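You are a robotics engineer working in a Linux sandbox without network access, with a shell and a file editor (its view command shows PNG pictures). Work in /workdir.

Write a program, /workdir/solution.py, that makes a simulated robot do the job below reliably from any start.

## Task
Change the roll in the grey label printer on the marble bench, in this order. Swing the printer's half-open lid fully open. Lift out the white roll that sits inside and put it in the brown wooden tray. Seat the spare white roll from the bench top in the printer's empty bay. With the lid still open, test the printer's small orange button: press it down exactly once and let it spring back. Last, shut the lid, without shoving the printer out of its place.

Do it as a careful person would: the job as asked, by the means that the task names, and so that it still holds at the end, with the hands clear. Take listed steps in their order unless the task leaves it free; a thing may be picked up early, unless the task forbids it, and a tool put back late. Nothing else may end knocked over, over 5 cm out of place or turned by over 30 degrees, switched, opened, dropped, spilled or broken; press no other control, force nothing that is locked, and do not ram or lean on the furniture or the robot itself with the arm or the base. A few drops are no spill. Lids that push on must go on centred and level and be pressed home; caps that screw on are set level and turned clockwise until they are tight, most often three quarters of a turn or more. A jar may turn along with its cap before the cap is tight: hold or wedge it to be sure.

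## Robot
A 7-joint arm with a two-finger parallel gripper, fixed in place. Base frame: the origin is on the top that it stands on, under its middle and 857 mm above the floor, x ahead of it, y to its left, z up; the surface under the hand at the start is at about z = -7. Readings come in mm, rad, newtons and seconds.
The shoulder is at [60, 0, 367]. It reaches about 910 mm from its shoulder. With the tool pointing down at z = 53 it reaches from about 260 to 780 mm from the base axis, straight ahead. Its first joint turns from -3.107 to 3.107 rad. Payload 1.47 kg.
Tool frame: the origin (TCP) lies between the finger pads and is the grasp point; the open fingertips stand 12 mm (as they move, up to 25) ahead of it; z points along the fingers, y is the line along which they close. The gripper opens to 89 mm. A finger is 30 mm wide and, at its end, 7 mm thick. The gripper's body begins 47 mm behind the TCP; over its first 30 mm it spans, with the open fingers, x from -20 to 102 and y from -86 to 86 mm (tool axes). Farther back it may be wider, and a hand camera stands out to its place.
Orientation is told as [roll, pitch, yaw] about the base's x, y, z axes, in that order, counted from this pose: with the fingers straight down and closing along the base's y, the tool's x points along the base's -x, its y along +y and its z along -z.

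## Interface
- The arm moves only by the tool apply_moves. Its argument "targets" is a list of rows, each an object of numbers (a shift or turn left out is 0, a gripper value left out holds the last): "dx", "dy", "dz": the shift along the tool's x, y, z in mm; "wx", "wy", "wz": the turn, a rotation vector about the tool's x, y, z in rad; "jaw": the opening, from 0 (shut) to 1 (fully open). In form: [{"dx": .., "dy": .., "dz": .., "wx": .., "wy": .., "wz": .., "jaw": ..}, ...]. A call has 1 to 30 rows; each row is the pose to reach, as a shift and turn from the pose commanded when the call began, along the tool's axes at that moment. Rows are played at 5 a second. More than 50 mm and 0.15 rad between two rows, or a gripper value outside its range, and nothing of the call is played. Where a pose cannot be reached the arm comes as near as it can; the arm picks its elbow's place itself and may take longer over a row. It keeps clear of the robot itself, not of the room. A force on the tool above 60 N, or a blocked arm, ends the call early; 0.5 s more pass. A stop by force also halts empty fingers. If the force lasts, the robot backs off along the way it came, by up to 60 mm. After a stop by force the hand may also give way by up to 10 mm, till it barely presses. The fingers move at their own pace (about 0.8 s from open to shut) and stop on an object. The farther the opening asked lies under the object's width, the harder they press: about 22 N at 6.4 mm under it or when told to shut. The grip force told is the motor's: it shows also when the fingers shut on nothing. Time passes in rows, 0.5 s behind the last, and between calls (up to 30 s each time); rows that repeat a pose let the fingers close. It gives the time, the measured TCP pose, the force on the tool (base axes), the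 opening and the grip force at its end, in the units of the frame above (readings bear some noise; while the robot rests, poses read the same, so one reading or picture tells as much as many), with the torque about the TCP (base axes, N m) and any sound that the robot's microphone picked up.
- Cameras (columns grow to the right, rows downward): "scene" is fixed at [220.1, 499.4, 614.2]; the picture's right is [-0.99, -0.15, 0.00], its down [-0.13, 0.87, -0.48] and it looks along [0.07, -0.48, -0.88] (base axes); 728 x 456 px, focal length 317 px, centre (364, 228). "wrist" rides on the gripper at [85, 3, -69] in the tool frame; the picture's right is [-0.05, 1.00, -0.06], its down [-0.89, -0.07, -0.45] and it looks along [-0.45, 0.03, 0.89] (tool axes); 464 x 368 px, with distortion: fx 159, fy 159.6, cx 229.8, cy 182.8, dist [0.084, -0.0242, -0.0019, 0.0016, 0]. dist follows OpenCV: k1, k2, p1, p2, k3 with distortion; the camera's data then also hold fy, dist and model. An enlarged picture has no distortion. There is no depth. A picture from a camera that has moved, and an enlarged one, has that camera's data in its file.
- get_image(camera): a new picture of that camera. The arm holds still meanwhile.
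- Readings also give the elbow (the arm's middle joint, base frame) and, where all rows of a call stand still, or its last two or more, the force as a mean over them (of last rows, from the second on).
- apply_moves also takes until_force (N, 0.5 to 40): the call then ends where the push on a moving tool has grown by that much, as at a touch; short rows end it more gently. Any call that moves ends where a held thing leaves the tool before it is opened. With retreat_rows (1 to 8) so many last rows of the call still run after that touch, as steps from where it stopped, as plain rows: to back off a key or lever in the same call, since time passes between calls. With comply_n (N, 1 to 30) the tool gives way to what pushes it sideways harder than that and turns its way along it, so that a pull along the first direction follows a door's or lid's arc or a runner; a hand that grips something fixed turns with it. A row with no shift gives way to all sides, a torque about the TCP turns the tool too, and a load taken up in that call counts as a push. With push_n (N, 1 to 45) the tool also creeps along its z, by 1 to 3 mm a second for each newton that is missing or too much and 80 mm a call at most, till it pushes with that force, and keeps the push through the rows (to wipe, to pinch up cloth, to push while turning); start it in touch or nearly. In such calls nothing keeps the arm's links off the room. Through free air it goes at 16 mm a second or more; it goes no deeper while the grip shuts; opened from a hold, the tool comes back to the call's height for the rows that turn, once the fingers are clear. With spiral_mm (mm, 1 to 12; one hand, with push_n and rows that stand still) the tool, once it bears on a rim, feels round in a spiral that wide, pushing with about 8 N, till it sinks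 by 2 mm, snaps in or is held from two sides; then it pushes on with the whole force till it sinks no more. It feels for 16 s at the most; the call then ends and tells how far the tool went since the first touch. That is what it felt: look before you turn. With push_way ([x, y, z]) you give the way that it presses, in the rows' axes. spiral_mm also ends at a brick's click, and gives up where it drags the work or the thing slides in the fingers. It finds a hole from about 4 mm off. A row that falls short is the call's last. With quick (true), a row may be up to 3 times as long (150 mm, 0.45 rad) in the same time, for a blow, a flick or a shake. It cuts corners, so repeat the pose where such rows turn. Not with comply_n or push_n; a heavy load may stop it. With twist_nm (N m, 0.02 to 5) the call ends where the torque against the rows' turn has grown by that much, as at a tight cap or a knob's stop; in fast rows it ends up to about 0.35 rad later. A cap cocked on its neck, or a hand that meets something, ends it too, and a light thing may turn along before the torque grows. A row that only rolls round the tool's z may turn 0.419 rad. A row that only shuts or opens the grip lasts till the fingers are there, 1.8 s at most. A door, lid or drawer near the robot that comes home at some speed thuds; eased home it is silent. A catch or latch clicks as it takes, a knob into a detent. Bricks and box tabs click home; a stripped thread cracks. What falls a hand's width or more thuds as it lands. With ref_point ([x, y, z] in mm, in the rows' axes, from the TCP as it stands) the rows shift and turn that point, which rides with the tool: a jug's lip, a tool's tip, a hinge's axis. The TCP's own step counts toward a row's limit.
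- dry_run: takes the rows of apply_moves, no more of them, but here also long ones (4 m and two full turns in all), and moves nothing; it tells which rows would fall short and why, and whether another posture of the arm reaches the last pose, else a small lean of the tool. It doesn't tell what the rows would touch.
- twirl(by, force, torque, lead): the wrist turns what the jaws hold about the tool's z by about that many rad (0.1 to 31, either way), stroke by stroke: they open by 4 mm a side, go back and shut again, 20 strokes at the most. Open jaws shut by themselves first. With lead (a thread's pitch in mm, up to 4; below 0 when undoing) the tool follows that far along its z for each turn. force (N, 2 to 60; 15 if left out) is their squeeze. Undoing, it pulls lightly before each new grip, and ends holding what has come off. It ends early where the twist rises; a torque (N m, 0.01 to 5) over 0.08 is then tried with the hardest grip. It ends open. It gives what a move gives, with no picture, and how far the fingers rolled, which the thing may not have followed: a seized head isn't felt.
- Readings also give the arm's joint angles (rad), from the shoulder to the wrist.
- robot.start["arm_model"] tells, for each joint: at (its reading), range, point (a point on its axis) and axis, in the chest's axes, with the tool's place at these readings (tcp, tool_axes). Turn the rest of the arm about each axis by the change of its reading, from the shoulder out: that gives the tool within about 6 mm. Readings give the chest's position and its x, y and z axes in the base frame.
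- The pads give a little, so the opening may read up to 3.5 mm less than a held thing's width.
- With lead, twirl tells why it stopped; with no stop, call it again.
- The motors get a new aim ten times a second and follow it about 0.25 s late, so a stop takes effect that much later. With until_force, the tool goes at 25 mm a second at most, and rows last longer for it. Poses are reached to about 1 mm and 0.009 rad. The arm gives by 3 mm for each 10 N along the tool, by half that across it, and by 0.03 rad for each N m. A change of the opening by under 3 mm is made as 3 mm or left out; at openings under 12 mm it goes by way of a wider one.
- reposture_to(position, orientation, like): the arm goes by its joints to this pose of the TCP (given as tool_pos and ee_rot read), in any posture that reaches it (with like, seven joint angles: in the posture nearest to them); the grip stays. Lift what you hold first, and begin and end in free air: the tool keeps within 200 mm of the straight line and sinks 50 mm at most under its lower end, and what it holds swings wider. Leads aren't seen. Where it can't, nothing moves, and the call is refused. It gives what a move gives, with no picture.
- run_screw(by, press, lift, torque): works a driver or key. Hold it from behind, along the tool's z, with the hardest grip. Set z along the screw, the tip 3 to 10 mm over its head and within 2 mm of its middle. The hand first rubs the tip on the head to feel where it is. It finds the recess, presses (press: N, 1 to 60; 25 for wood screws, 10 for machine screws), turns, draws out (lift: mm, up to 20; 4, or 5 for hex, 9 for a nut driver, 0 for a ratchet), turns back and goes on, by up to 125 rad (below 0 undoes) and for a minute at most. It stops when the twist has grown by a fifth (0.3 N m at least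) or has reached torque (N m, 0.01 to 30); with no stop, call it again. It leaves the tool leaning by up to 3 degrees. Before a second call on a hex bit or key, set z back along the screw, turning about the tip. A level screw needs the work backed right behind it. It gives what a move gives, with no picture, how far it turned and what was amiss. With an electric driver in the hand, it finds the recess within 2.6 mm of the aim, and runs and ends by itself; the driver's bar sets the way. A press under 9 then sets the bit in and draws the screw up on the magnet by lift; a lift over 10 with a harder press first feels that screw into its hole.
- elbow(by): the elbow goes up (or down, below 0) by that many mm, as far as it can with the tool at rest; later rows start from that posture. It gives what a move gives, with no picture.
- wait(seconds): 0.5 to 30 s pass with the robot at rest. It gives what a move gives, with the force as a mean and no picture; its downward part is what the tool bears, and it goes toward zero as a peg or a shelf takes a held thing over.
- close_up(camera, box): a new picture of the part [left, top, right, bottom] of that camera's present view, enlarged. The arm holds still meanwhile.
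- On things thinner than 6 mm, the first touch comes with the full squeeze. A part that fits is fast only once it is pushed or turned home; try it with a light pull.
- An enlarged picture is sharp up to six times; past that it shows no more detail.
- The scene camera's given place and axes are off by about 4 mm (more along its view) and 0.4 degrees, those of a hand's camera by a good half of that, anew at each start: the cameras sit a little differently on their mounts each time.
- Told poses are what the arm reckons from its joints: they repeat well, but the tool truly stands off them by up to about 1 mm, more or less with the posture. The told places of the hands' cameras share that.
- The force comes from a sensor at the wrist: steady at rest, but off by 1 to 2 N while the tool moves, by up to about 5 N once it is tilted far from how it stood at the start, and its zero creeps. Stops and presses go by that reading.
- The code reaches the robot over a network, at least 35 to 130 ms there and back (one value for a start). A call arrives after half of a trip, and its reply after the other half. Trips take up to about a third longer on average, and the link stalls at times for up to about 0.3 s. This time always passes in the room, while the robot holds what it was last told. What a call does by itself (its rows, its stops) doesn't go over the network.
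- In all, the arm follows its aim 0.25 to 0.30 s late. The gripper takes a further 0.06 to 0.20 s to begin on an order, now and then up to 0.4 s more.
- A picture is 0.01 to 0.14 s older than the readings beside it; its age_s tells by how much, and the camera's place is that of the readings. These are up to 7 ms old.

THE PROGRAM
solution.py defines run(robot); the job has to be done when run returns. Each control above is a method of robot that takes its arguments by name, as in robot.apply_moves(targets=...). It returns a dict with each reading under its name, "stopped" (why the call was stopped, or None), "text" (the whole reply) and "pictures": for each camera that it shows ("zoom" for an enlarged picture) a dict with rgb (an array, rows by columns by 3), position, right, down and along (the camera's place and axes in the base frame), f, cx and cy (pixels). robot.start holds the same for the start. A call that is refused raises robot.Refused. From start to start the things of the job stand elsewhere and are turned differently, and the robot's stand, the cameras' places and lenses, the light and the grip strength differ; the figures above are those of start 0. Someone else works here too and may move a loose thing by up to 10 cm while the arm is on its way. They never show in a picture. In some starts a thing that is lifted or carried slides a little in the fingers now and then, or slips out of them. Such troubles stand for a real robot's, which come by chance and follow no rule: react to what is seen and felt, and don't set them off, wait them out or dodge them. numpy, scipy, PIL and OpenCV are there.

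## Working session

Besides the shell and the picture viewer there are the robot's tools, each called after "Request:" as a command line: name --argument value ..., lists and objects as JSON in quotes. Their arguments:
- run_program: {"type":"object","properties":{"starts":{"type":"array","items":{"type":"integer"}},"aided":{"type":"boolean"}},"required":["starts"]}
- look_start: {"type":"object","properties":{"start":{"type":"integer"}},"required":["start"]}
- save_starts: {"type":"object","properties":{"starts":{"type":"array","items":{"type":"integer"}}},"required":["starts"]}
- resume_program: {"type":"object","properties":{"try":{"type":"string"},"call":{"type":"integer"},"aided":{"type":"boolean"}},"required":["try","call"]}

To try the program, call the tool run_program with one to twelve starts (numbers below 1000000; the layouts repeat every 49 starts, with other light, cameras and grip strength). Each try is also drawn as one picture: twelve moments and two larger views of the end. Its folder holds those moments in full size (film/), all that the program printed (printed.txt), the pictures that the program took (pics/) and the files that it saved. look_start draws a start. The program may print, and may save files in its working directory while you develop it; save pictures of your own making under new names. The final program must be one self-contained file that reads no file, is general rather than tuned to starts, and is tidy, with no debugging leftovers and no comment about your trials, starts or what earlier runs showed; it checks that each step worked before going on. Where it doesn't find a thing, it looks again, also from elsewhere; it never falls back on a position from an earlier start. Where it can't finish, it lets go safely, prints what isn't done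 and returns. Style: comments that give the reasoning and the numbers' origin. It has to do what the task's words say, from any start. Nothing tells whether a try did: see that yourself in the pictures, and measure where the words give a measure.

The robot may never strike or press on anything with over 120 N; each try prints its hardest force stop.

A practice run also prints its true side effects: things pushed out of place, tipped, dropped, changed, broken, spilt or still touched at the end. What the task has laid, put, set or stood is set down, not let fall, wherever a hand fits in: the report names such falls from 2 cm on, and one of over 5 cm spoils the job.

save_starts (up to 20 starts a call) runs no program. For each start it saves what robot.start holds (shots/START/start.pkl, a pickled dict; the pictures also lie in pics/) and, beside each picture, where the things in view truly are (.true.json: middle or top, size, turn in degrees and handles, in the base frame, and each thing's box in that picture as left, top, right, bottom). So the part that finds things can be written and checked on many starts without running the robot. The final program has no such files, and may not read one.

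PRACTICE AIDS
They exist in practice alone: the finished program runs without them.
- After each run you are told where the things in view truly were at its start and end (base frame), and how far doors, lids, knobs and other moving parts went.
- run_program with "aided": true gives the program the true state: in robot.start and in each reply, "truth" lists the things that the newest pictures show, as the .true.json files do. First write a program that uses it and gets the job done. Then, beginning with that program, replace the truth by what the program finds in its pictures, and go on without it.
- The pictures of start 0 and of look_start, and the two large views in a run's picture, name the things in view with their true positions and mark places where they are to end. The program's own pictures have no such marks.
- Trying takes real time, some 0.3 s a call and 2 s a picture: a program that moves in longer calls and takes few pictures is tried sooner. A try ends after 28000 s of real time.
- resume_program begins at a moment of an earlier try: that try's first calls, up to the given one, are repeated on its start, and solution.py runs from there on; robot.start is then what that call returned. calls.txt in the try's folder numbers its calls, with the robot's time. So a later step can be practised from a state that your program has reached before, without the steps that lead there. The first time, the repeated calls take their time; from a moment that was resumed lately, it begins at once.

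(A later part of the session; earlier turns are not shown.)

```bash
cd /workdir && cat src/f_job.py
```

```text
# ---------------------------------------------------------------- the job

# A way to hold a roll: the hand's tilt as it takes the roll and as it stands it
# down, and where the roll's middle then is in the tool's frame.
Grip = collections.namedtuple('Grip', 'tilt_taking tilt_leaving middle')
# For the bay. With less tilt the camera meets the open lid, with much more the
# gripper's body meets the front wall; the knuckles allow no deeper hold.
LEANING = Grip(33 * DEG, 33 * DEG, (-14, 0, 30))
# For a roll close to the printer or the robot's stand, where that grip has no room.
BACKWARD = Grip(-20 * DEG, -20 * DEG, (8, 0, 26))

BAY_GAP, BENCH_GAP, TAB_GAP, BUTTON_GAP = 70.0, 78.0, 48.0, 43.0
TRAVEL_HEIGHT = 190.0   # a carried roll then clears the printer by 3 cm
HOVER = 45.0            # the last look is taken this far over a grip
DRIFT = 130.0           # a thing may have been moved by 10 cm
OPEN_ANGLES = np.arange(30, 106, 15) * DEG
# From these places (printer's frame) the wrist camera overlooks the bench.
LOOKOUTS = ((-60, 240, 320), (130, 340, 300))
ATTEMPTS = 6


class Job:
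    """The steps. Each starts by looking how things stand, so it can be tried again."""

    def __init__(self, robot):
        self.arm = Arm(robot)
        self.eyes = Eyes(robot, self.arm)
        self.room = self.printer = self.lid = self.tray = None
        self.rolls = {}                 # 'old' and 'spare': where each was last known to be
        self.held = self.grip = None    # which of them was picked up, and how
        self.clicks_before = None       # the count of clicks as the finger came to the button

    # ---- places

    def at(self, place, tilt, tool_point=(0, 0, 0)):
        """The pose that faces the printer with a point of the tool at a place in its frame."""
        return hand_pose(self.printer.to_base(place), self.printer.yaw - np.pi / 2, tilt, tool_point)

    def on_lid(self, angle, place, tilt, tool_point):
        """The same for a place on the lid, with the lid at this angle."""
        return self.at(HINGE + turn('x', angle) @ place, tilt, tool_point)

    def front(self):
        """All ways start here, where the wrist camera sees the printer's top and front."""
        return self.at((-10, 225, TRAVEL_HEIGHT), 48 * DEG)

    def seat_pose(self):
        return self.at(SEAT + UP * ROLL_HEIGHT / 2, LEANING.tilt_leaving, LEANING.middle)

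    def over(self, pose):
        return np.r_[pose[:2], max(pose[2], self.printer.origin[2] + TRAVEL_HEIGHT), pose[3:]]

    def solids(self):
        return ([(Frame(), box) for box in (PLATE, POLE, COLUMN)]
                + [(self.room, box) for box in (WALL, SHELF, GOODS, BENCH)]
                + [(self.printer, box) for box in (BODY, FOOT)]
                + [(lid_frame(self.printer, self.lid), box) for box in (LID, TAB)])

    def in_bay(self, roll):
        return box_distance(roll[:3], self.printer, BAY) == 0

    def in_tray(self, roll):
        return self.tray is not None and bool(
            (np.abs(Frame(self.tray[:3], self.tray[3]).to_local(roll[:3])[:2]) < self.tray[4:] - TRAY_WALL).all())

    def floor(self, place):
        """The point under a place that a roll would rest on."""
        x, y, _ = self.printer.to_local(place[:3])
        heights = [top for box, top in ((BAY, SEAT[2]), (BODY, BODY[1][2]), (FOOT, FOOT[1][2]))
                   if box_distance((x, y, box[0][2]), Frame(), box) == 0]
        return self.printer.to_base((x, y, heights[0] if heights else TRAY_FLOOR * self.in_tray(place)))

    # ---- ways

    def leave_shelf(self):
        """Come out far enough from the shelf for the hand to spin round, by the easiest way."""
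        arm, chain = self.arm, self.arm.chain
        gates = [self.room.to_base((x, y, 350)) for x in (-200, -70, 60) for y in (190, 260)]
        poses = [np.r_[gate, arm.pose[3] + chain.azimuth(gate) - chain.azimuth(arm.pose) + spin, 0]
                 for gate in gates for spin in (0, -0.4, 0.4)]
        last, solids = chain.posture(self.front(), ELBOW_UP), self.solids()
        costs = [chain.strain(chain.track(arm.joints, [arm.pose, pose], last), solids, FULL_GAP) for pose in poses]
        arm.move(poses[np.argmin(costs)])

    def go_front(self):
        """Draw back from wherever the hand is, and go to the front pose."""
        arm = self.arm
        if np.linalg.norm((arm.pose - self.front())[:3]) > 25:
            # A leaning hand may be under the lid; a steep one may be in the bay.
            back = shifted(arm.pose, -40 * arm.tool.axes[:, 2] * (arm.pose[4] > 40 * DEG))
            arm.move(back, self.over(back), step=20)
        arm.move(self.front(), gap=None if arm.holding else FULL_GAP)
        arm.take_posture(self.front())

    def go_over(self, choices, gap=None):
        """Go from the front to over the easiest of the (penalty, pose, ...) choices; gives that choice."""
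        arm, solids, least, best = self.arm, self.solids(), np.inf, None
        for elbow, detour in ((ELBOW_UP, 0), (ELBOW_OUT, 0.3)):
            joints = arm.chain.posture(self.front(), elbow)
            for penalty, pose, *rest in sorted(choices, key=lambda choice: choice[0]):
                bound = min(least - penalty - detour, 1)
                track = arm.chain.track(joints, [self.front(), self.over(pose), pose])
                strain = arm.chain.strain(track, solids, BENCH_GAP, bound)
                if strain < bound:
                    least, best = strain + penalty + detour, (elbow, pose, *rest)
        if best is None:
            raise Trouble('the hand cannot get there')
        arm.take_posture(self.front(), best[0])
        self.hover(best[1], gap)
        return best[1:]

    def headings(self, place):
        """(penalty, heading) all round; the wrist is most at ease 60 degrees right of the arm."""
        return [(abs(off) / 600, self.arm.chain.azimuth(place) - (60 + off) * DEG) for off in range(-160, 161, 20)]

    def hover(self, pose, gap=None):
        self.arm.move(self.over(pose), gap=gap)
        self.arm.move(shifted(pose, UP * HOVER), step=20)

    # ---- looking

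    def search(self, name, look):
        """Call look(camera) at the front, then at the lookouts, until it finds the thing."""
        for lookout in (None, *LOOKOUTS):
            self.go_front()
            if lookout:
                self.arm.move(self.at(lookout, 0))
            for camera in ('scene', 'wrist'):
                values = look(camera)
                if values is not None:
                    if lookout:
                        self.go_front()
                    return values
        raise Trouble(f'the {name} is not in sight')

    def keep_printer(self, values):
        self.printer, self.lid = Frame(values[:3], values[3]), values[4]

    def check_printer(self, angles=OPEN_ANGLES):
        """Measure the printer's place and its lid's angle from the front."""
        self.go_front()
        guesses = [(*self.printer.origin, self.printer.yaw + off, angle)
                   for off in (0, -0.3, 0.3) for angle in angles]
        for camera in ('wrist', 'scene'):
            values = self.eyes.find(PRINTER, camera, guesses, DRIFT)
            if values is not None:
                self.keep_printer(values)
                if camera == 'wrist':
                    return
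        raise Trouble('the printer is not where it was')

    def find_tray(self):
        guesses = [(0, 0, self.printer.origin[2], yaw, *TRAY_HALF) for yaw in np.arange(0, 180, 15) * DEG]
        self.tray = self.search('tray', lambda camera: self.eyes.find(TRAY, camera, guesses, 1000))

    def see_roll(self, name, camera, radius):
        """Look for a roll round its last place, on the bench and on the printer."""
        def plausible(roll):
            apart = all(np.linalg.norm(roll[:2] - other[:2]) > 50 for key, other in self.rolls.items() if key != name)
            return apart and abs(roll[2] - self.floor(roll)[2] - ROLL_HEIGHT / 2) < 13

        x, y = self.rolls.get(name, self.front())[:2]
        guesses = [(x, y, self.printer.origin[2] + height + ROLL_HEIGHT / 2) for height in (0, SEAT[2], BODY[1][2])]
        return self.eyes.find(STANDING_ROLL, camera, guesses, radius, plausible)

    def look_down_at(self, name):
        """Measure the place of a roll that is right under the hand."""
        roll = self.see_roll(name, 'wrist', 35)
        if roll is None:
            raise Trouble(f'the {name} roll is not where it was')
        self.rolls[name] = roll

    def find_roll(self, name):
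        def look(camera):
            for radius in (DRIFT, 700) if name in self.rolls else (700,):
                roll = self.see_roll(name, camera, radius)
                if roll is not None:
                    return roll
            return None
        self.rolls[name] = self.search(f'{name} roll', look)

    # ---- handling rolls

    def centre_in_bay(self, name):
        """With the hand over the bay, slide the roll there to the middle, where the fingers fit round it."""
        arm = self.arm
        for _ in range(3):
            off = (self.printer.to_local(self.rolls[name]) - SEAT) * (1, 1, 0)
            if abs(off[0]) < 4.5 and abs(off[1]) < 9:
                return
            # Pressed on its trailing half, the roll doesn't tip.
            pose = self.at(SEAT + off + 12 * unit(off) + UP * ROLL_HEIGHT, LEANING.tilt_taking, LOWER_TIP)
            arm.set_gap(0)
            arm.move(shifted(pose, UP * HOVER), shifted(pose, UP * 8), step=12)
            if arm.feel(shifted(pose, -UP * 6), force=2, step=2):
                arm.drag(-self.printer.axes @ off, 2.5)
            self.check_printer()
            self.hover(self.seat_pose(), BAY_GAP)
            self.look_down_at(name)
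        raise Trouble(f'the {name} roll sits off the middle of the bay')

    def pick_up(self, name):
        arm = self.arm
        self.find_roll(name)
        roll = self.rolls[name]
        if self.in_bay(roll):
            pose, grip, gap = self.seat_pose(), LEANING, BAY_GAP
            self.hover(pose, gap)
        else:
            gap = BENCH_GAP
            pose, grip = self.go_over([(penalty + detour, hand_pose(roll, heading, grip.tilt_taking, grip.middle), grip)
                                       for grip, detour in ((LEANING, 0), (BACKWARD, 0.6))
                                       for penalty, heading in self.headings(roll)], gap)
        self.look_down_at(name)
        roll = self.rolls[name]
        if self.in_bay(roll):
            self.centre_in_bay(name)
            # The fingers have 5 mm to the roll and as much to the walls: share what it is off.
            roll = self.printer.to_base(self.printer.to_local(self.rolls[name]) * (0.5, 1, 1))
        pose = hand_pose(self.floor(roll) + UP * ROLL_HEIGHT / 2, pose[3], grip.tilt_taking, grip.middle)
        arm.move(shifted(pose, UP * 28), step=15)
        if arm.feel(pose, force=4) and arm.pose[2] > pose[2] + 5:
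            raise Trouble('the fingers met something on their way down to the roll')
        arm.set_gap(0)
        if not arm.holding:
            arm.set_gap(gap)
            raise Trouble('the fingers missed the roll')
        self.held, self.grip = name, grip

    def note_loss(self):
        """If the roll has slipped out, it is to be looked for under the hand."""
        if self.held and not self.arm.holding:
            self.rolls[self.held] = self.floor(self.arm.tool.origin) + UP * ROLL_HEIGHT / 2
            self.held = None

    def fetch(self, name):
        """End at the front, holding the roll in the grip that fits the bay."""
        while not (self.arm.holding and self.grip is LEANING):
            if self.arm.holding:
                self.put_aside()
            self.pick_up(name)
        self.go_front()

    def ways_to_stand(self, floor, extra):
        """Choices for standing the held roll on a place."""
        return [(extra + penalty, hand_pose(floor + UP * ROLL_HEIGHT / 2, heading, self.grip.tilt_leaving, self.grip.middle))
                for penalty, heading in self.headings(floor)]

    def set_down(self, pose, gap):
        """Lower the roll until it stands, let go and see that it stays."""
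        arm = self.arm
        arm.move(shifted(pose, UP * 25), step=12)
        # A roll that slid by over 14 mm would have left the pads: that is no floor.
        if not arm.feel(shifted(pose, -UP * 10), force=3) or arm.pose[2] > pose[2] + 14:
            raise Trouble('the roll met no floor where one should be')
        arm.set_gap(gap)
        name, self.held = self.held, None
        self.rolls[name] = hand_frame(pose).to_base(self.grip.middle)
        arm.move(shifted(pose, UP * HOVER), step=12)
        self.look_down_at(name)

    def put_aside(self):
        """Stand the held roll on a bare patch of the bench in front of the printer."""
        self.go_front()
        pictures = [self.eyes.wide(camera) for camera in ('scene', 'wrist')]
        choices = []
        for x, y in itertools.product(range(-160, 121, 40), range(270, 391, 40)):
            spot = self.printer.to_base((x, y, 0))
            if any(picture.bare(spot, 60) for picture in pictures):
                choices += self.ways_to_stand(spot, np.hypot(x + 40, y - 290) / 500)
        pose, = self.go_over(choices)
        self.set_down(pose, BENCH_GAP)

    # ---- handling the lid

    def swing_lid(self, goal):
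        """Pinch the lid's tab by its sides and turn the hand about the hinge.

        The printer slides at 1 to 3 N, hardly more than the lid takes, so a mere
        push could shove it; held like this, the lid keeps the hinge in its place.
        """
        arm = self.arm
        self.go_front()
        # The tilt stays between 56 and 96 degrees, to keep the wrist off the shelf and the bench.
        angles = np.linspace(self.lid, goal, int(abs(goal - self.lid) / (40 * DEG)) + 2)
        for first, last in zip(angles, angles[1:]):
            lean = max(first, last) + 56 * DEG
            # The fingers' lower corner stays 3 mm off the lid's edge, just behind the tab.
            arc, clear = ([self.on_lid(angle, (0, radius, 8), lean - angle, LOWER_TIP)
                           for angle in np.linspace(first, last, 10)] for radius in (114, 145))
            arm.move(shifted(clear[0], -40 * hand_frame(clear[0]).axes[:, 2]), clear[0], step=25, gap=TAB_GAP)
            if arm.feel(arc[0], force=3) and np.linalg.norm((arm.pose - arc[0])[:3]) > 4:
                raise Trouble("the fingers met something on their way to the lid's tab")
            try:
                arm.set_gap(0)
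                if abs(arm.gap - 2 * TAB[1][0]) > 5:
                    raise Trouble("the fingers missed the lid's tab")
                arm.move(*arc, step=10)
            finally:
                arm.set_gap(TAB_GAP)
            arm.move(clear[-1], step=15)
        self.check_printer()

    # ---- the steps

    def find_printer(self):
        arm = self.arm
        guesses = [(0, 0, BENCH_HEIGHT, yaw, 45 * DEG) for yaw in np.arange(0, 360, 15) * DEG]
        for camera in ('scene', 'wrist'):
            # With its back to the wall, the printer has the robot on its front side.
            values = self.eyes.find(PRINTER, camera, guesses, 850, lambda v: v[:3] @ level(v[3] + np.pi / 2) < -150)
            if values is not None:
                break
        else:
            arm.move(np.r_[turn('z', 0.4) @ arm.pose[:3], arm.pose[3:] + (0.4, 0)])
            raise Trouble('the printer is not in sight')
        self.keep_printer(values)
        self.room = self.printer
        if self.room.to_local(arm.pose[:3])[1] < 180:
            self.leave_shelf()
        arm.take_posture(self.front())
        self.eyes.calibrate()
        self.check_printer()
        self.room = self.printer

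    def open_lid(self):
        self.swing_lid(LID_STOP + 0.5 * DEG)
        if self.lid < LID_STOP - 3 * DEG:
            raise Trouble('the lid is not fully open')

    def remove_roll(self):
        self.rolls.setdefault('old', self.printer.to_base(SEAT + UP * ROLL_HEIGHT / 2))
        if 'spare' not in self.rolls:  # the rolls look alike, so they are told apart by their places
            self.find_roll('spare')
        self.find_tray()
        self.fetch('old')
        tray = Frame(self.tray[:3], self.tray[3])
        inward = -level(self.arm.chain.azimuth(self.tray) - tray.yaw)[:2]
        leeway = self.tray[4:] - TRAY_WALL - ROLL_RADIUS - 15
        choices = []
        for pull in (0, 35, 90):  # the middle of a far tray is at the edge of the arm's reach
            choices += self.ways_to_stand(tray.to_base((*np.clip(pull * inward, -leeway, leeway), TRAY_FLOOR)), pull / 500)
        pose, = self.go_over(choices)
        seen = self.eyes.find(KNOWN_TRAY, 'wrist', [self.tray], 30)
        if seen is None:
            raise Trouble('the tray is not where it was')
        self.tray = seen
        self.set_down(shifted(pose, seen[:3] - tray.origin), BENCH_GAP)
        if not self.in_tray(self.rolls['old']):
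            raise Trouble('the old roll is not in the tray')

    def seat_spare(self):
        self.fetch('spare')
        self.check_printer()
        self.hover(self.seat_pose())
        self.set_down(self.seat_pose(), BAY_GAP)
        self.centre_in_bay('spare')

    def press_button(self):
        """Press the button with one finger while the other backs the wall from inside the bay."""
        arm = self.arm
        self.check_printer()
        # The jaws meet midway between that wall and the button pushed home, 9 mm off the side wall.
        place = self.printer.to_base((BUTTON[0] + 5, (BAY[1][1] + BUTTON[1] - BUTTON_TRAVEL) / 2, BUTTON[2] - 2))
        pose, = self.go_over([(0, hand_pose(place, self.printer.yaw + side, 0, (0, 0, LOWER_TIP[2])))
                              for side in (0, np.pi)], BUTTON_GAP)
        if arm.feel(pose, force=3):
            raise Trouble('the fingers met something on their way to the button')
        clicks = arm.clicks
        arm.set_gap(22)
        LOG('   pinch', arm.gap, arm.force, [t['now'] for t in D['truth'] if t['name']=='print button'])
        arm.set_gap(BUTTON_GAP)
        arm.move(shifted(pose, UP * HOVER), step=12)
        if arm.clicks == clicks:
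            raise Trouble('the button did not click')

    def shut_lid(self):
        arm, tilt = self.arm, 33 * DEG
        self.check_printer()
        if self.lid > 45 * DEG:
            self.swing_lid(35 * DEG)
            if self.lid > 45 * DEG:
                raise Trouble('the lid did not come forward')
        angles = np.linspace(self.lid + 8 * DEG, 5 * DEG, 10)
        poses = [self.on_lid(angle, (0, 100, LID[1][2]), tilt, LOWER_TIP) for angle in angles]
        arm.move(self.at((0, 150, 270), tilt, LOWER_TIP), self.on_lid(angles[0], (0, 150, LID[1][2]), tilt, LOWER_TIP), gap=0)
        arm.move(poses[0], step=15)
        if arm.feel(*poses, force=5, step=5):
            raise Trouble('something holds the lid up')
        before, clicks = arm.rest(), arm.clicks
        for _ in range(16):
            clicked = arm.clicks > clicks
            if (arm.nudge(-1.6 * UP) - before)[2] > 44 or clicked:
                break
        self.check_printer([0.0])
        if arm.clicks == clicks:
            raise Trouble('the lid did not latch')


def run(robot):
    job = Job(robot)
    for step, n in ((job.find_printer, 1), (job.open_lid, 1), (job.remove_roll, 4), (job.seat_spare, 4), (job.press_button, 1), (job.shut_lid, 2)):
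        for attempt in range(n):
            try:
                step()
                break
            except (Trouble, robot.Refused) as trouble:
                print('TROUBLE', step.__name__, trouble); LOG('TROUBLE', trouble, job.printer.to_local(job.arm.tool.origin))
                job.note_loss()
                if 'in sight' in str(trouble): return
        else:
            return
```

```bash
cd /workdir && cat src/c_eyes.py src/d_shapes.py src/e_look.py
```

```text
# ---------------------------------------------------------------- pictures

# Colours as red, green and blue over those of the marble, which takes out the cast.
MARBLE, GREY, BLACK = (1, 1, 1), (0.39, 0.42, 0.49), (0.22, 0.22, 0.23)
WOOD, ORANGE, SCREEN = (0.43, 0.30, 0.28), (0.95, 0.56, 0.27), (0.76, 0.86, 0.84)
PAPER, CARD = (1.20, 1.23, 1.30), (1.02, 0.81, 0.62)
TINT_AXES = np.array([[1 / 3, 1 / 3, 1 / 3], [2, 0, -2], [2, -4, 2]]).T


def tint(colour):
    """Lightness and two hue values. Shadows change the first alone, so it counts less."""
    return np.log(colour) @ TINT_AXES


def hull_order(pixels):
    """The numbers of the pixels that span their outline, once round and back to the first."""
    order = cv2.convexHull(pixels.astype(np.float32), returnPoints=False).ravel()
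    return np.append(order, order[0])


class Picture:
    """A picture without lens distortion or colour cast, and where it was taken from."""

    def __init__(self, shot, offset=0.0, covers=(), marble=None):
        rgb = np.asarray(shot['rgb'], np.float32) + 8  # keeps the grain of black in bounds
        self.size = np.array(rgb.shape[1::-1])
        self.f, self.centre = shot['f'], np.array([shot['cx'], shot['cy']])
        self.camera = Frame(np.array(shot['position']) + offset,
                            axes=np.c_[shot['right'], shot['down'], shot['along']])
        self.covers = list(covers)
        lens, ideal = (np.array([[self.f, 0, shot['cx']], [0, fy, shot['cy']], [0, 0, 1]])
                       for fy in (shot.get('fy', self.f), self.f))
        self.raw_pixels = cv2.initUndistortRectifyMap(lens, np.array(shot.get('dist', [0.0] * 5)), None,
                                                      ideal, rgb.shape[1::-1], cv2.CV_32FC2)[0]
        rgb = cv2.remap(rgb, self.raw_pixels, None, cv2.INTER_LINEAR, borderMode=cv2.BORDER_REPLICATE)
        if marble is None:  # most of what is bright in this room is marble or pale tile
            light = rgb.sum(2)
            marble = np.median(rgb[light >= np.median(light)], 0)
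        self.marble = marble
        self.colour = cv2.GaussianBlur(rgb / marble, (0, 0), 0.6)
        self.tint = tint(self.colour).astype(np.float32)

    def project(self, points):
        local = self.camera.to_local(points)
        return self.centre + self.f * local[..., :2] / np.maximum(local[..., 2:], 5.0)

    def scale(self, points):
        """Pixels to a mm."""
        return self.f / np.maximum(self.camera.to_local(points)[..., 2], 5.0)

    def clear(self):
        """The pixels that the hand doesn't hide, less a border."""
        mask = np.pad(np.ones(self.size[::-1] - 4, np.uint8), 2)
        for pixels in map(self.project, self.covers):
            cv2.fillConvexPoly(mask, pixels[hull_order(pixels)].round().astype(np.int32), 0)
        return mask > 0

    def pick(self, layer, pixels):
        index = np.clip(pixels + 0.5, 0, self.size - 1).astype(int)
        return layer[index[..., 1], index[..., 0]]

    def frames(self, points):
        pixels = self.project(points)
        return ((pixels > 0) & (pixels < self.size)).all(-1)

    def bare(self, spot, radius):
        """Whether a patch shows nothing but marble, be it in shadow."""
        points = np.vstack([spot + ring(16) * radius * part for part in (0.2, 0.5, 0.75, 1)])
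        pixels = self.project(points)
        light, *hue = self.pick(self.tint, pixels).T
        return self.pick(self.clear, pixels).all() and light.min() > -0.7 and np.abs(hue).max() < 0.4


# A convex piece of a thing: the points that span it, its colour and that round it,
# how many mm from its edge these hold, how many samples its edge gets and, for a
# mark on a face, the way that it faces.
Part = collections.namedtuple('Part', 'points inner outer depth count facing', defaults=[None])


class Outline:
    """Samples along the visible edges of a thing's parts, which come back to front."""

    def __init__(self, picture, parts):
        self.picture = picture
        points = np.vstack([part.points for part in parts])
        pixels, hulls, first = picture.project(points), [], 0
        for part in parts:
            order = first + hull_order(pixels[first:first + len(part.points)])
            first += len(part.points)
            if part.facing is None or part.facing @ unit(picture.camera.origin - part.points[0]) > 0.15:
                sides = np.diff(pixels[order], axis=0)
                lengths = np.hypot(*sides.T) + 1e-9
                hulls.append((part, order, sides[:, ::-1] * (1, -1) / lengths[:, None], lengths))
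        found = []
        for i, (part, order, normals, lengths) in enumerate(hulls):
            rows = np.arange(part.count)
            along = np.interp((rows + 0.5) / max(part.count, 1) * lengths.sum(),
                              np.r_[0, lengths.cumsum()], np.arange(len(order)))
            side = along.astype(int)
            blend = np.zeros((part.count, len(points)))
            blend[rows, order[side]], blend[rows, order[side + 1]] = 1 - along % 1, along % 1
            beside = picture.project(blend @ points) + 0.3 * normals[side]
            seen = np.ones(part.count, bool)
            for j, (other, rim, outward, _) in enumerate(hulls):
                if j > i or (j < i and other.inner == part.inner):
                    seen &= (beside @ outward.T > (pixels[rim[1:]] * outward).sum(1)).any(1)
            looks = np.tile(np.r_[tint(part.inner), tint(part.outer), part.depth], (seen.sum(), 1))
            found.append((blend[seen], normals[side][seen], looks))
        self.blend, self.normals, looks = (np.vstack(column) for column in zip(*found))
        self.inner, self.outer, self.depth = looks[:, :3], looks[:, 3:6], looks[:, 6]
        self.step = (self.inner - self.outer) / np.sum((self.inner - self.outer) ** 2, 1)[:, None]
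        self.points = self.blend @ points
        self.pixels, self.scale = picture.project(self.points), picture.scale(self.points)

    def match(self, shifts=np.zeros((1, 3)), sharpness=1.0):
        """For each shift of the thing: how well the colours on both sides fit, 0 to 1."""
        picture = self.picture
        pixels = picture.project(self.points + shifts[:, None])
        across = self.normals * np.maximum(self.depth * self.scale / sharpness, 1.3)[:, None]
        inner, outer = (picture.pick(picture.tint, pixels + side * across) for side in (-1, 1))
        contrast = np.clip(((inner - outer) * self.step).sum(-1) / 0.6, 0, 1)
        slack = 0.25 + 0.25 * np.hypot(*self.inner.T[1:])
        wrong = (((inner - self.inner) * (0.4, 1, 1)) ** 2).sum(-1) / slack ** 2
        seen = picture.pick(picture.clear, pixels)  # hidden samples count only a little against
        return (seen * contrast / (1 + wrong ** 2 / 4)).sum(1) / np.where(seen, 1, 0.25).sum(1)

    def edges(self, reach):
        """For each sample: how many mm outward the nearest good edge lies, and its weight."""
        ticks = np.linspace(-1, 1, 41)
        span = np.maximum(reach * self.scale, 3.0)
        spots = self.pixels[:, None] + (span[:, None] * ticks)[..., None] * self.normals[:, None]
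        colour = cv2.remap(self.picture.colour, spots.astype(np.float32), None, cv2.INTER_LINEAR,
                           borderMode=cv2.BORDER_REPLICATE)
        # Taken as linear round the mean: the logarithm would pull edges to the dark side.
        profile = (tint(np.exp(colour / colour.mean(1, keepdims=True))) * self.step[:, None]).sum(-1)
        blur = max(1.0, 16 / np.median(span))
        drop = -ndimage.gaussian_filter1d(profile, blur, order=1, mode='nearest') * blur * 4
        rows, best = np.arange(len(drop)), 1 + (drop * np.exp(-ticks ** 2))[:, 1:-1].argmax(1)
        before, peak, after = (drop[rows, best + k] for k in (-1, 0, 1))
        best = best + np.clip((after - before) / (4 * peak - 2 * before - 2 * after + 1e-9), -1, 1)
        weight = np.clip((peak - 0.15) / 0.45, 0, 1) * self.picture.pick(self.picture.clear, self.pixels)
        return (best / 20 - 1) * span / self.scale, weight

    def moved(self, parts):
        """How many mm outward each sample goes if the thing has these parts instead."""
        pixels = self.picture.project(self.blend @ np.vstack([part.points for part in parts]))
        return ((pixels - self.pixels) * self.normals).sum(1) / self.scale


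def fit(shape, values, spread, pictures, reach):
    """Move a shape's outline onto the edges within reach (mm); gives values and match.

    shape(values) lists the parts. spread tells how far each value may be off.
    """
    guess, spread = np.array(values, float), np.array(spread, float)
    free = np.diag(spread)[spread > 0]
    change = np.zeros(len(free))
    for width in np.geomspace(reach, 2.0, 7):
        values, slopes, misses = guess + change @ free, [np.eye(len(free))], [-change]
        for picture in pictures:
            outline = Outline(picture, shape(values))
            miss, weight = outline.edges(width)
            slope = np.array([outline.moved(shape(values + 0.01 * way)) for way in free]).T / 0.01
            weight /= np.hypot(0.5, 1 / outline.scale) * np.hypot(1, 3 * miss / width)
            slopes.append(slope * weight[:, None])
            misses.append(miss * weight)
        change = change + np.linalg.lstsq(np.vstack(slopes), np.concatenate(misses), rcond=None)[0]
    values = guess + change @ free
    return values, np.mean([Outline(p, shape(values)).match(sharpness=3) for p in pictures])


def sweep(shape, guesses, radius, step, picture):
    """Slide guesses over the bench, radius mm each way; gives likely values, best first."""
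    found = []
    ticks = np.arange(-7, 8) * step
    shifts = np.array([(x, y, 0) for x in ticks for y in ticks])
    tiles = np.arange(-round(radius / step / 15), round(radius / step / 15) + 1) * 15 * step
    for guess, x, y in itertools.product(guesses, tiles, tiles):
        values = np.r_[guess[0] + x, guess[1] + y, guess[2:]]
        near = shifts[np.hypot(*(shifts[:, :2] + (x, y)).T) <= radius]
        near = near[picture.frames(values[:3] + near)]
        if len(near):
            # Over one tile the outline hardly changes, so it is only shifted.
            match = Outline(picture, shape(values)).match(near)
            values[:3] += near[match.argmax()]
            found.append((match.max(), values))
    return [values for _, values in sorted(found, key=lambda pair: -pair[0])]

# ---------------------------------------------------------------- the things' shapes

RING = ring(20)


@functools.lru_cache
def rounded(box, radius):
    """Points that span a box with rounded edges."""
    cap = unit(corners(((0, 0, 0), (1, 1, 1)))[1:]) * radius - radius
    signs = corners(((-1, -1, -1), (1, 1, 1)))
    return (corners(box)[:, None] + signs[:, None] * cap).reshape(-1, 3)


def printer_shape(values):
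    """values: the printer's origin, its yaw and the lid's angle."""
    printer = Frame(values[:3], values[3])
    lid = lid_frame(printer, values[4])
    parts = [Part(frame.to_base(rounded(box, radius)), GREY, MARBLE, depth, count)
             for frame, box, radius, depth, count in (
                 (printer, BODY, 5, 12, 48), (printer, FOOT, 5, 12, 40), (lid, LID, 3, 6, 30), (lid, TAB, 2, 3, 8))]
    rim, front = BUTTON + BUTTON_RADIUS * RING[:, [0, 2, 1]], printer.axes[:, 1]
    return parts + [Part(printer.to_base(corners(DISPLAY)), SCREEN, GREY, 3, 16, front),
                    Part(printer.to_base(np.r_[rim, rim - (0, 6, 0)]), ORANGE, GREY, 5, 16, front)]


def tray_shape(values):
    """values: the place under the tray's middle, its yaw, and half its length and width."""
    half = np.array([values[4], values[5], 0])
    signs = corners(((-1, -1, 0), (1, 1, 0)))[::2]
    points = np.r_[signs * (half - 6), signs * half + UP * TRAY_RIM]
    return [Part(Frame(values[:3], values[3]).to_base(points), WOOD, MARBLE, 18, 64)]


def standing_roll_shape(values):
    """values: the roll's middle."""
    top = values[:3] + UP * ROLL_HEIGHT / 2
    return [Part(top + (ROLL_RADIUS - 0.8) * RING, PAPER, MARBLE, 6, 16),
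            Part(top + CORE_RADIUS * RING, CARD, PAPER, 7, 24)]


def fingers_shape(tool, gap):
    """The open fingertips; the values are their seeming shift in the tool's frame."""
    pad = np.r_[corners(((-14.2, 0, -24), (14.2, 2.5, 11.3))), corners(((-15, 2.5, -24), (15, 7, 12)))]
    back = corners(((-13, 3, -50), (17, 14, -2)))

    def shape(values):
        return [Part(tool.to_base((points + (0, gap / 2, 0)) * (1, side, 1) + values), BLACK, MARBLE, 3, count)
                for side in (-1, 1) for points, count in ((pad, 60), (back, 0))]
    return shape


def hand_covers(tool, gap, holding):
    """Point sets that span what the hand hides, a little larger than it is."""
    tip = finger_length(gap) + 3
    finger = np.r_[corners(((-18, -3, -10), (18, 12, 0))), corners(((-20, -3, -60), (20, 36, -40)))]
    covers = [(finger + (0, gap / 2, tip)) * (1, side, 1) for side in (-1, 1)]
    covers = [tool.to_base(c) for c in covers + [corners(((-22, -88, -75), (22, 88, -45)))]]
    if holding:
        covers.append(tool.origin + (ROLL_RADIUS + 8) * RING)
    return covers

# ---------------------------------------------------------------- finding things

# How a thing is looked for: its shape, the step of the search (about its edges'
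# depth), how far a fit may move each value, and the least match that counts.
Kind = collections.namedtuple('Kind', 'shape step spread least')
PRINTER = Kind(printer_shape, 12, (20, 20, 3, 0.2, 0.2), 0.45)
TRAY = Kind(tray_shape, 15, (20, 20, 0, 0.2, 8, 6), 0.5)
KNOWN_TRAY = Kind(tray_shape, 10, (20, 20, 0, 0.1, 1, 1), 0.45)
STANDING_ROLL = Kind(standing_roll_shape, 6, (8, 8, 2), 0.55)


class Eyes:
    """Takes pictures and finds things in them."""

    def __init__(self, robot, arm):
        self.robot, self.arm = robot, arm
        self.mount_error = np.zeros(3)

    def _picture(self, camera, shot, marble=None):
        arm = self.arm
        offset = arm.tool.axes @ self.mount_error if camera == 'wrist' else 0.0
        return Picture(shot, offset, hand_covers(arm.tool, arm.gap, arm.holding), marble)

    def wide(self, camera):
        self.arm.rest()
        return self._picture(camera, self.robot.get_image(camera=camera)['pictures'][camera])

    def close_up(self, camera, wide, parts):
        """An enlarged picture of where the wide one shows these parts."""
        points = np.vstack([part.points for part in parts])
        pixels = wide.pick(wide.raw_pixels, wide.project(points))
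        margin = max(25 * wide.scale(points.mean(0)), 25)
        box = np.r_[np.maximum(pixels.min(0) - margin, 0), np.minimum(pixels.max(0) + margin, wide.size)]
        reply = self.robot.close_up(camera=camera, box=box.astype(int).tolist())
        return self._picture(camera, reply['pictures']['zoom'], wide.marble)

    def calibrate(self):
        """The wrist camera sits some mm off its told place; the fingertips show how."""
        wide = self.wide('wrist')
        wide.covers = []
        shift, match = fit(fingers_shape(self.arm.tool, self.arm.gap), (0, 0, 0), (4, 4, 4), [wide], 7)
        if match > 0.4:
            self.mount_error -= shift

    def find(self, kind, camera, guesses, radius, plausible=lambda values: True):
        """Look for a thing within radius of the guesses; gives its values or None."""
        wide = self.wide(camera)
        likely = list(filter(plausible, sweep(kind.shape, guesses, radius, kind.step, wide)))[:16]
        fits = [fit(kind.shape, values, kind.spread, [wide], 1.6 * kind.step) for values in likely]
        checked = []
        for values, match in sorted(fits, key=lambda pair: -pair[1]):
            if match < kind.least - 0.12 or len(checked) == 3:
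                break
            if all(np.linalg.norm(values[:2] - other[:2]) > 40 for other in checked):
                checked.append(values)
                close = self.close_up(camera, wide, kind.shape(values))
                values, match = fit(kind.shape, values, kind.spread, [close], kind.step)
                if match >= kind.least and plausible(values):
                    return values
        return None
```

```bash
cd /workdir && cat src/z_debug.py dev/ed.py dev/v0.py dev/q1.py; ls runs | tail -30; ls dev; sed -n '/def press_button/,/def shut_lid/p' dev/src_v2/f_job.py; sed -n '/def open_lid/,/def remove_roll/p' dev/src_v2/f_job.py
```

```text
# ---- debug only
np.set_printoptions(precision=1, suppress=True, linewidth=200)
import json, time
KNOWN=('time_s','tool_pos','ee_rot','contact_force','wrist_torque','finger_gap','finger_force','joint angles','elbow','chest position','chest axes','mean force',"joints allow a turn about the tool's z of")
D={'truth':[],'t':0}
def LOG(*a): print('%5.1f'%D['t'],*a,file=open('log.txt','a'))
def _tp():
    l=[t for t in D['truth'] if t['name']=='label printer lid']
    return (Frame(np.array(l[0]['pivot'])-HINGE,np.arctan2(l[0]['axis'][1],l[0]['axis'][0])),l[0]['now']) if l else (None,None)
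_read=Arm._read
def read(self,rep):
    _read(self,rep); D['t']=rep['time_s']
    extra=[l[:110] for l in rep['text'].split('\n') if l.split(':')[0] not in KNOWN and 'as much as was asked' not in l]
    if extra and rep['time_s']>0: LOG('   >>',extra)
    if 'truth' in rep:
        D['truth']=rep['truth']
        now=[(t['name'][-4:],np.array(t.get('centre',t.get('top'))),t.get('tilt') or 0) for t in rep['truth'] if t['name']=='label roll' or (t['name']=='amenity tray' and 'top' in t)]
        now=[('held',self.tool.to_local(c).round(),0) if n=='roll' and self.holding and np.linalg.norm(self.tool.to_local(c))<70 else (n,c,t) for n,c,t in now]
        seen=D.setdefault('seen',[]); new=[x for x in now if not any(x[0]==y[0] and abs(x[1]-y[1]).max()<3 and abs(x[2]-y[2])<5 for y in seen)]
        if new: LOG('   tr',' '.join('%s %s %s;'%x for x in new),'gap',self.gap)
        seen+=new
        P,l=_tp()
        if P:
            P0=D.setdefault('P0',P); now=np.r_[P0.to_local(P.origin),wrap(P.yaw-P0.yaw)/DEG,l]
            if abs(now-D.get('pl',0)).max()>1.3: LOG('   pr',now,'gap',self.gap,P0.axes.T@self.force); D['pl']=now
        if not self.holding: D['seen']=[x for x in seen if x[0]!='held']
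Arm._read=read
_nudge=Arm.nudge
def nudge(self,shift):
    f=_nudge(self,shift); P,l=_tp(); LOG('   nudge',P.axes.T@f if P else f,P.to_local(self.tool.origin) if P else '',l,[t['now'] for t in D['truth'] if t['name']=='print button']); return f
Arm.nudge=nudge
_feel=Arm.feel
def feel(self,*p,**k):
    r=_feel(self,*p,**k); LOG('   feel',r,self.tool.origin-p[-1][:3],self.force,_tp()[1]); return r
Arm.feel=feel
_tpo=Arm.take_posture
def tpo(self,pose,*a):
    q=self.joints; _tpo(self,pose,*a)
    if abs(q-self.joints).max()>.2: LOG('   posture',q,self.joints)
Arm.take_posture=tpo
_pic=Eyes._picture
def pic(self,camera,shot,marble=None):
    a=self.arm; print(json.dumps(dict(cam=camera,tool=a.tool.origin.tolist(),axes=a.tool.axes.tolist(),gap=a.gap,holding=bool(a.holding),off=self.mount_error.tolist(),truth=D['truth'],tag=D.get('tag'))),file=open('meta.jsonl','a'))
    return _pic(self,camera,shot,marble)
Eyes._picture=pic
_fit=fit
def fit(*a):
    r=_fit(*a); D['m']=r[1]; return r
_find=Eyes.find
def find(self,kind,camera,*a,**k):
    D['tag']=kind.shape.__name__; t=time.time(); v=_find(self,kind,camera,*a,**k); t=time.time()-t; err=''
    if D['truth']: self.arm.rest()
    if v is not None and D['truth']:
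        if kind is PRINTER:
            P,l=_tp(); err=np.r_[P.to_local(v[:3]),wrap(v[3]-P.yaw)/DEG,v[4]/DEG-l,l] if P else ''
        elif kind.shape is tray_shape: err=[(v[:3]-x['top'])[:2] for x in D['truth'] if x['name']=='amenity tray' and 'top' in x]
        else: err=min([v[:3]-x['centre'] for x in D['truth'] if x['name']=='label roll'] or [np.ones(3)*999],key=np.linalg.norm)
    LOG('find',D['tag'][:-6],camera,v,'m %.2f'%D.get('m',0),'err',err,'%.0fs'%t); return v
Eyes.find=find
for _n in ('open_lid','remove_roll','seat_spare','press_button','shut_lid'):
    def _w(f=getattr(Job,_n),n=_n):
        def g(self): LOG('STEP',n,self.eyes.mount_error if n=='open_lid' else ''); return f(self)
        g.__name__=n; return g
    setattr(Job,_n,_w())
def sub(f,a,b):
    f='/workdir/src/'+f; s=open(f).read(); assert s.count(a)==1,(f,a,s.count(a)); open(f,'w').write(s.replace(a,b))
def between(f,a,b,new):
    f='/workdir/src/'+f; s=open(f).read(); assert s.count(a)==1,(f,a,s.count(a)); i=s.index(a); k=s.index(b,i) if b else len(s); open(f,'w').write(s[:i]+new+s[k:])
import sys,time; sys.path.insert(0,'/workdir/dev')
import os; os.environ['OMP_NUM_THREADS']='1'; os.environ['OPENBLAS_NUM_THREADS']='1'
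from common import *
cv2.setNumThreads(1)
for f in ('a_head','b_arm','c_eyes','d_shapes'): exec(compile(open(f'/workdir/src/{f}.py').read(),f,'exec'))
def draw(pic,parts,k=1,crop=None,reach=3):
    im=cv2.resize((255*np.clip(pic.colour/1.5,0,1)**.7).astype(np.uint8)[:,:,::-1],None,fx=k,fy=k,interpolation=cv2.INTER_CUBIC)
    im[cv2.resize((~pic.clear).astype(np.uint8),im.shape[1::-1])>0,0]=120
    o=Outline(pic,parts); m,w=o.edges(reach)
    for u,ww in zip(o.pixels,w): cv2.circle(im,tuple((((u+.5)*k-.5)*8).round().astype(int)),10,(0,int(255*ww),255-int(255*ww)),-1,cv2.LINE_AA,3)
    if crop:
        c=((o.pixels.min(0)+o.pixels.max(0))/2*k).astype(int); im=cv2.getRectSubPix(im,(crop,crop),tuple(map(float,c)))
    return im
def sheet(ims,cols,name='s1'):
    H=max(i.shape[0] for i in ims); W=max(i.shape[1] for i in ims); ims=[np.pad(i,((0,H-i.shape[0]),(0,W-i.shape[1]),(0,0))) for i in ims]
    ims+=[ims[0]*0]*(-len(ims)%cols); cv2.imwrite(f'/workdir/pics/{name}.png',np.vstack([np.hstack(ims[j:j+cols]) for j in range(0,len(ims),cols)]))
def starttool(d): return Frame(d['tool_pos'],axes=Rotation.from_euler('xyz',d['ee_rot']).as_matrix()@np.diag([-1.,1,-1]))
def pmap(f,xs):
    import multiprocessing as mp
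    with mp.Pool(os.cpu_count()) as p: return p.map(f,xs,1)
def runpics(run):
    d=f'/workdir/runs/{run}'; M=[json.loads(l) for l in open(d+'/meta.jsonl')]; out=[]; marble=None
    for f,m in zip(sorted(glob.glob(d+'/pics/*.png'))[2:],M):
        T=Frame(m['tool'],axes=np.array(m['axes'])); m['T']=T; m['name']=f.split('/')[-1][:-4]
        p=Picture(loadpic(f),T.axes@np.array(m['off']) if m['cam']=='wrist' else 0,hand_covers(T,m['gap'],m['holding']),marble if 'zoom' in f else None); marble=p.marble
        out.append((p,m))
    return out
from v0 import *
for f in ('e_look','f_job'): exec(compile(open(f'/workdir/src/{f}.py').read(),f,'exec'))
class R: pass
def mk(s):
    d,th=load(s); o,yaw,lid=trueP(th); r=R(); r.start=d; j=Job(r); j.keep_printer(np.r_[o,yaw,LID_STOP]); j.room=j.printer
    sp=[np.array(t['centre']) for t in th if t['name']=='label roll' and t['centre'][2]<35][0]
    t=[t for t in th if t['name']=='amenity tray' and 'top' in t][0]
    return j,sp,np.r_[np.array(t['top'])-6*UP,t['yaw']*DEG,np.array(t['size'][:2])/2+12]
def least(ch,track,solids,gap):
    hand, L = hand_balls(gap), np.full(4, np.inf); who=[0,0]
    for joints,freedom in track:
        room=[]
        for k,balls in enumerate(ch.balls(joints,hand)):
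            M=np.array([box_distance(balls[:, :3], *solid) - balls[:, 3] for solid in solids]); room.append(M.min())
            if M.min()<L[2+k]: who[k]=tuple(map(int,np.unravel_index(M.argmin(),M.shape)))
        L = np.minimum(L, [freedom, np.minimum(joints - ch.low, ch.high - joints).min(), *room])
    return L,who,joints
if __name__=='__main__':
  for s in starts():
    j,sp,tr=mk(s); ch=j.arm.chain
    if j.room.to_local(j.arm.pose[:3])[1]<150:
        got=[]; j.arm.move=got.append; j.leave_shelf()
        print(s,j.room.to_local(got[0][:3]),*least(ch,ch.track(j.arm.joints,[j.arm.pose,got[0]],ch.posture(j.front(),ELBOW_UP)),j.solids(),89)[:2])
002_start1
004_start0
005_start0
006_start0
007_start1
008_start10
008_start19
008_start2
008_start27
008_start3
008_start30
008_start34
008_start5
009_start19
009_start32
010_start19
010_start22
011_start19
011_start22
012_start19
013_start16
013_start22
013_start27
013_start34
013_start6
013_start8
014_start34
b_arm_old.py
c1.py
common.py
e1.py
e2.py
e3.py
ed.py
f1.py
hook_test.py
k2.py
kin.py
lib0.py
ov.py
ov2.py
ov3.py
ov4.py
p1.py
p2.py
p3.py
p4.py
p5.py
p6.py
p7.py
p8.py
q1.py
q2.py
q3.py
q4.py
q5.py
q6.py
r1.py
r2.py
r3.py
r4.py
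r5.py
sheet.py
src_v1
src_v2
survey.py
survey2.py
v0.py
v1.py
v2.py
v3.py
v4.py
v5.py
    def press_button(self):
        """Push the button in with the shut fingertips, a millimetre at a time, until it clicks."""
        arm = self.arm
        if self.clicks_before is None or arm.clicks == self.clicks_before:
            self.check_printer()
            # The printer slides at about 2 N. Rubbing downward on the button holds it to the bench.
            way = unit(np.array([0, -1, -0.6]))
            arm.move(self.at(BUTTON + UP - 60 * way, 45 * DEG, UPPER_TIP), gap=0)
            arm.move(self.at(BUTTON + UP - 5 * way, 45 * DEG, UPPER_TIP), step=10)
            way, before, self.clicks_before = self.printer.axes @ way, arm.rest(), arm.clicks
            for _ in range(12):
                clicked = arm.clicks > self.clicks_before  # one step more takes it to its end
                if (before - arm.nudge(1.3 * way)) @ way > 15 or clicked:
                    break
            arm.move(shifted(arm.pose, -30 * way), step=10)
        if arm.clicks == self.clicks_before:
            raise Trouble('the button did not click')

    def draw_lid_forward(self):
        """Reach over the lid's tab and draw it forward with the fingers' underside.

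        The fingers slide off the tab as they go, so that friction helps and doesn't jam it.
        """
        arm, poses = self.arm, []
        for left in np.linspace(1, 0, 9):
            angle = 55 * DEG + left * (self.lid - 51 * DEG)
            tilt = np.interp(angle / DEG, (55, 95), (33, 54)) * DEG  # steeper, the wrist would meet the shelf
            poses.append(self.on_lid(angle, (0, *TAB[1][1:]), tilt, LOWER_TIP - (0, 0, 10 + 30 * left ** 2)))
        arm.move(self.at((0, 100, 260), poses[0][4], LOWER_TIP), shifted(poses[0], -65 * hand_frame(poses[0]).axes[:, 2]), gap=0)
        if arm.feel(*poses, force=5, step=5):
            raise Trouble('the lid jammed')
        arm.move(shifted(arm.pose, UP * 35), step=15)

    def shut_lid(self):
    def open_lid(self):
        """Lift the lid from below with the shut fingertips and swing it to its stop."""
        arm, tilt = self.arm, 56 * DEG  # flat enough for the camera to stay clear of the lid
        below = self.lid - 10 * DEG
        arm.move(self.on_lid(below, (0, 190, 0), tilt, UPPER_TIP), gap=0)
        arm.move(self.on_lid(below, (0, 102, 0), tilt, UPPER_TIP), step=15)
        arm.move(*[self.on_lid(angle, (0, 102, 0), tilt, UPPER_TIP)
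                   for angle in np.linspace(below, LID_STOP - 2.5 * DEG, 14)], step=10)
        way, before = lid_frame(self.printer, LID_STOP).axes[:, 2], arm.rest()
        for _ in range(4):
            if (before - arm.nudge(1.4 * way)) @ way > 1.2:
                break
        self.check_printer()
        if self.lid < LID_STOP - 3 * DEG:
            raise Trouble('the lid is not fully open')

    def remove_roll(self):
```

View /workdir/start0/pics/000_scene.png

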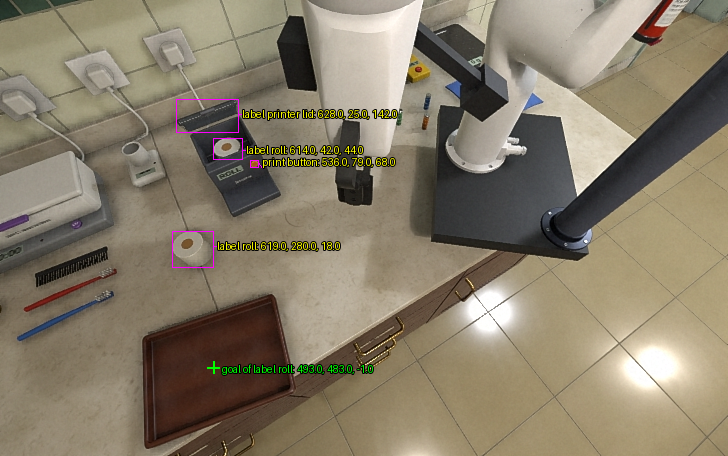

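```bash
cd /workdir && ls runs/013_start34 runs/013_start34/film && cat runs/013_start34/log.txt | cut -c1-200 | tail -70; python3 - <<'E'
import json
m=[json.loads(l) for l in open('/workdir/runs/013_start34/meta.jsonl')]
for t in m[3]['truth']:
    if t['name'] in ('print button','label printer lid'): print(t)
E
```

```text
runs/013_start34:
calls.txt
film
film.png
log.txt
meta.jsonl
pics
printed.txt
solution.py

runs/013_start34/film:
00_0s.png
01_13s.png
02_33s.png
03_44s.png
04_61s.png
05_79s.png
06_98s.png
07_118s.png
08_141s.png
09_165s.png
10_195s.png
11_217s.png
  0.0    tr roll [ 189. -505.   43.] 0; tray [ 747. -438.   -1.] 0; roll [218. -58.  17.] 0; gap 88.8
  6.2 find printer scene [ 153.6 -533.4  -13.6    5.6    0.9] m 0.75 err [-10.   11.9  -5.6  -0.6  -0.7  52.3] 9s
  8.9    posture [-1.  -0.2  0.1  2.1  0.   1.3  2.2] [-0.2  0.2 -0.5  2.4 -1.   0.9  2.4]
 14.6 find printer wrist [ 154.9 -549.8   -7.8    5.6    0.9] m 0.84 err [ 1.2 -0.   0.2  0.1  0.9 52.3] 3s
 14.6 STEP open_lid [-3.6 -1.9  4.7]
 24.4    nudge [-1.8  1.2  1.1] [  1.3   6.2 203.2] 102.9 [-0.0]
 26.2    nudge [-2.   0.8  1.1] [  1.2   4.4 203.1] 103.9 [-0.0]
 28.2    nudge [-1.7  0.8  1.5] [  1.3   3.2 202.2] 104.7 [-0.0]
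 30.1    nudge [-2.3  2.5  1.1] [  1.3   2.6 202. ] 105.0 [-0.0]
 36.5 find printer wrist [ 154.9 -549.6   -8.1    5.6    1.8] m 0.82 err [  1.    0.1  -0.1  -0.   -1.2 105. ] 3s
 36.5 STEP remove_roll 
 41.4 find standing_roll scene [219.5 -50.1  15.4] m 0.94 err [ 1.5  7.9 -1.6] 4s
 46.4 find tray scene [ 737.5 -418.1   -8.1    2.4  128.1   82.1] m 0.96 err [array([-9.5, 19.9])] 4s
 50.5 find standing_roll scene [ 191.  -482.4   41.3] m 0.73 err [ 2.  22.6 -1.7] 2s
 55.9 find standing_roll wrist [ 188.9 -505.4   41.9] m 0.94 err [-0.1 -0.4 -1.1] 2s
 59.0    feel False [0.2 0.3 0.2] [-0.9  0.6  0.8] 105.0
 60.6    tr held [-13.  -0.  29.] 0; gap 60.0
 74.9 find tray wrist [ 748.8 -438.6   -8.1    2.4  128.7   81.9] m 0.83 err [array([ 1.8, -0.6])] 3s
 78.7    feel True [ 0.9 -0.4  9.6] [ 0.1 -0.5  1.8] 105.0
 80.3    tr roll [ 749. -439.   24.] 0; gap 78.0
 84.3 find standing_roll wrist [ 749.6 -439.6   23.2] m 0.85 err [ 0.6 -0.6 -0.8] 2s
 84.3 STEP seat_spare 
 93.0 find standing_roll scene [219.6 -49.9  15.6] m 0.94 err [ 1.6  8.1 -1.4] 2s
 95.5    posture [-0.1  0.2 -0.6  2.4 -1.   0.9  2.4] [ 0.2  0.3 -0.9  2.4 -0.9  0.7  2.3]
102.1 find standing_roll wrist [217.6 -58.1  16.1] m 0.86 err [-0.4 -0.1 -0.9] 2s
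105.1    feel False [0.5 0.8 0.4] [-0.6  0.3  0.9] 105.0
107.2    tr held [-13.   0.  30.] 0; gap 59.1
114.0    posture [ 0.3  0.4 -1.   2.4 -0.9  0.7  2.3] [-0.2  0.2 -0.5  2.4 -1.   0.9  2.4]
118.5 find printer wrist [ 154.7 -549.7   -8.1    5.6    1.8] m 0.83 err [  1.   -0.1  -0.1  -0.   -0.8 105. ] 3s
125.0    feel True [ 0.4 -0.1  9.7] [-0.8  0.9  1. ] 105.0
130.9 find standing_roll wrist [ 189.2 -507.    42.3] m 0.91 err [ 0.2  0.  -0.7] 2s
130.9 STEP press_button 
137.5 find printer wrist [ 154.9 -549.8   -8.1    5.6    1.8] m 0.82 err [  1.2  -0.1  -0.1  -0.   -1.  105. ] 3s
143.5    nudge [-1.4 -0.   0.5] [-34.2 168.8  84.3] 105.0 [-0.0]
145.4    nudge [-1.3  0.1  0.5] [-34.1 167.2  84.3] 105.0 [-0.0]
147.3    nudge [-1.3 -0.   0.4] [-34.8 166.7  83.3] 105.0 [-0.0]
149.2    nudge [-1.3  0.1  0.5] [-34.9 164.9  82.5] 105.0 [-0.0]
151.1    nudge [-1.2  0.6  0.5] [-34.9 163.8  82.3] 105.0 [1.3]
151.9    >> ['heard: click']
153.0    nudge [-1.2  0.7  0.6] [-34.8 162.5  81.4] 105.0 [2.4]
153.8    tr roll [ 188. -508.   43.] 0; gap 0.0
154.9    nudge [-1.7  0.5  0.6] [-35.  163.8  80.2] 105.0 [1.5]
156.2 STEP shut_lid 
162.8 find printer wrist [ 154.2 -551.5   -8.1    5.6    1.8] m 0.83 err [  1.2   0.3  -0.1   0.3  -0.9 105. ] 3s
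170.2    tr roll [ 193. -501.   43.] 0; gap 0.0
175.2    feel False [-0.4 -0.   0.4] [-1.1  0.1  0.7] 56.0
182.7 find printer wrist [ 158.6 -544.    -8.     5.6    1. ] m 0.82 err [ 1.1 -0.4 -0.   0.2  0.1 56. ] 3s
192.7    feel False [-0.1 -0.1  0.3] [-1.   0.4  1.1] 4.7
195.7    nudge [-1.  -0.   0.9] [  1.1  98.9 150.9] 3.9 [-0.0]
197.6    nudge [-0.9  0.2  0.9] [  0.8  99.3 148.4] 2.7 [-0.0]
199.4    nudge [-1.5  0.2  2.9] [  1.1  99.1 147.9] 2.4 [-0.0]
201.4    nudge [-2.3  0.5  5.1] [  1.2  99.1 147.5] 2.2 [-0.0]
203.2    nudge [-2.8  0.7  8. ] [  1.2  99.8 147.4] 1.9 [-0.0]
205.2    nudge [-2.5  1.1 10.2] [  1.2  99.7 147. ] 1.8 [-0.0]
207.1    nudge [-2.8  1.2 11.2] [  1.4  99.8 146.1] 1.3 [-0.0]
207.9    >> ['heard: click']
209.0    nudge [-3.   1.2 11.1] [  1.  100.7 144.1] 0.2 [-0.0]
210.9    nudge [-3.4  1.3 13. ] [  1.1 100.4 143.7] -0.0 [-0.0]
216.9 find printer wrist [ 158.6 -546.1   -8.2    5.6    0. ] m 0.87 err [ 1.1 -0.5 -0.2  0.2  0.8 -0. ] 2s
{'name': 'label printer lid', 'centre': [173.0, -525.0, 143.0], 'handles': [[199.0, -493.0, 195.0]], 'moves': 'turns', 'axis': [0.78, -0.62, 0.0], 'pivot': [154.0, -549.0, 94.0], 'now': 52.3, 'shut_open': [0.0, 105.0]}
{'name': 'print button', 'centre': [210.0, -422.0, 67.0], 'handles': [[212.0, -419.0, 67.0]], 'moves': 'slides', 'axis': [-0.62, -0.78, 0.0], 'now': -0.0, 'shut_open': [0.0, 3.0]}
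```

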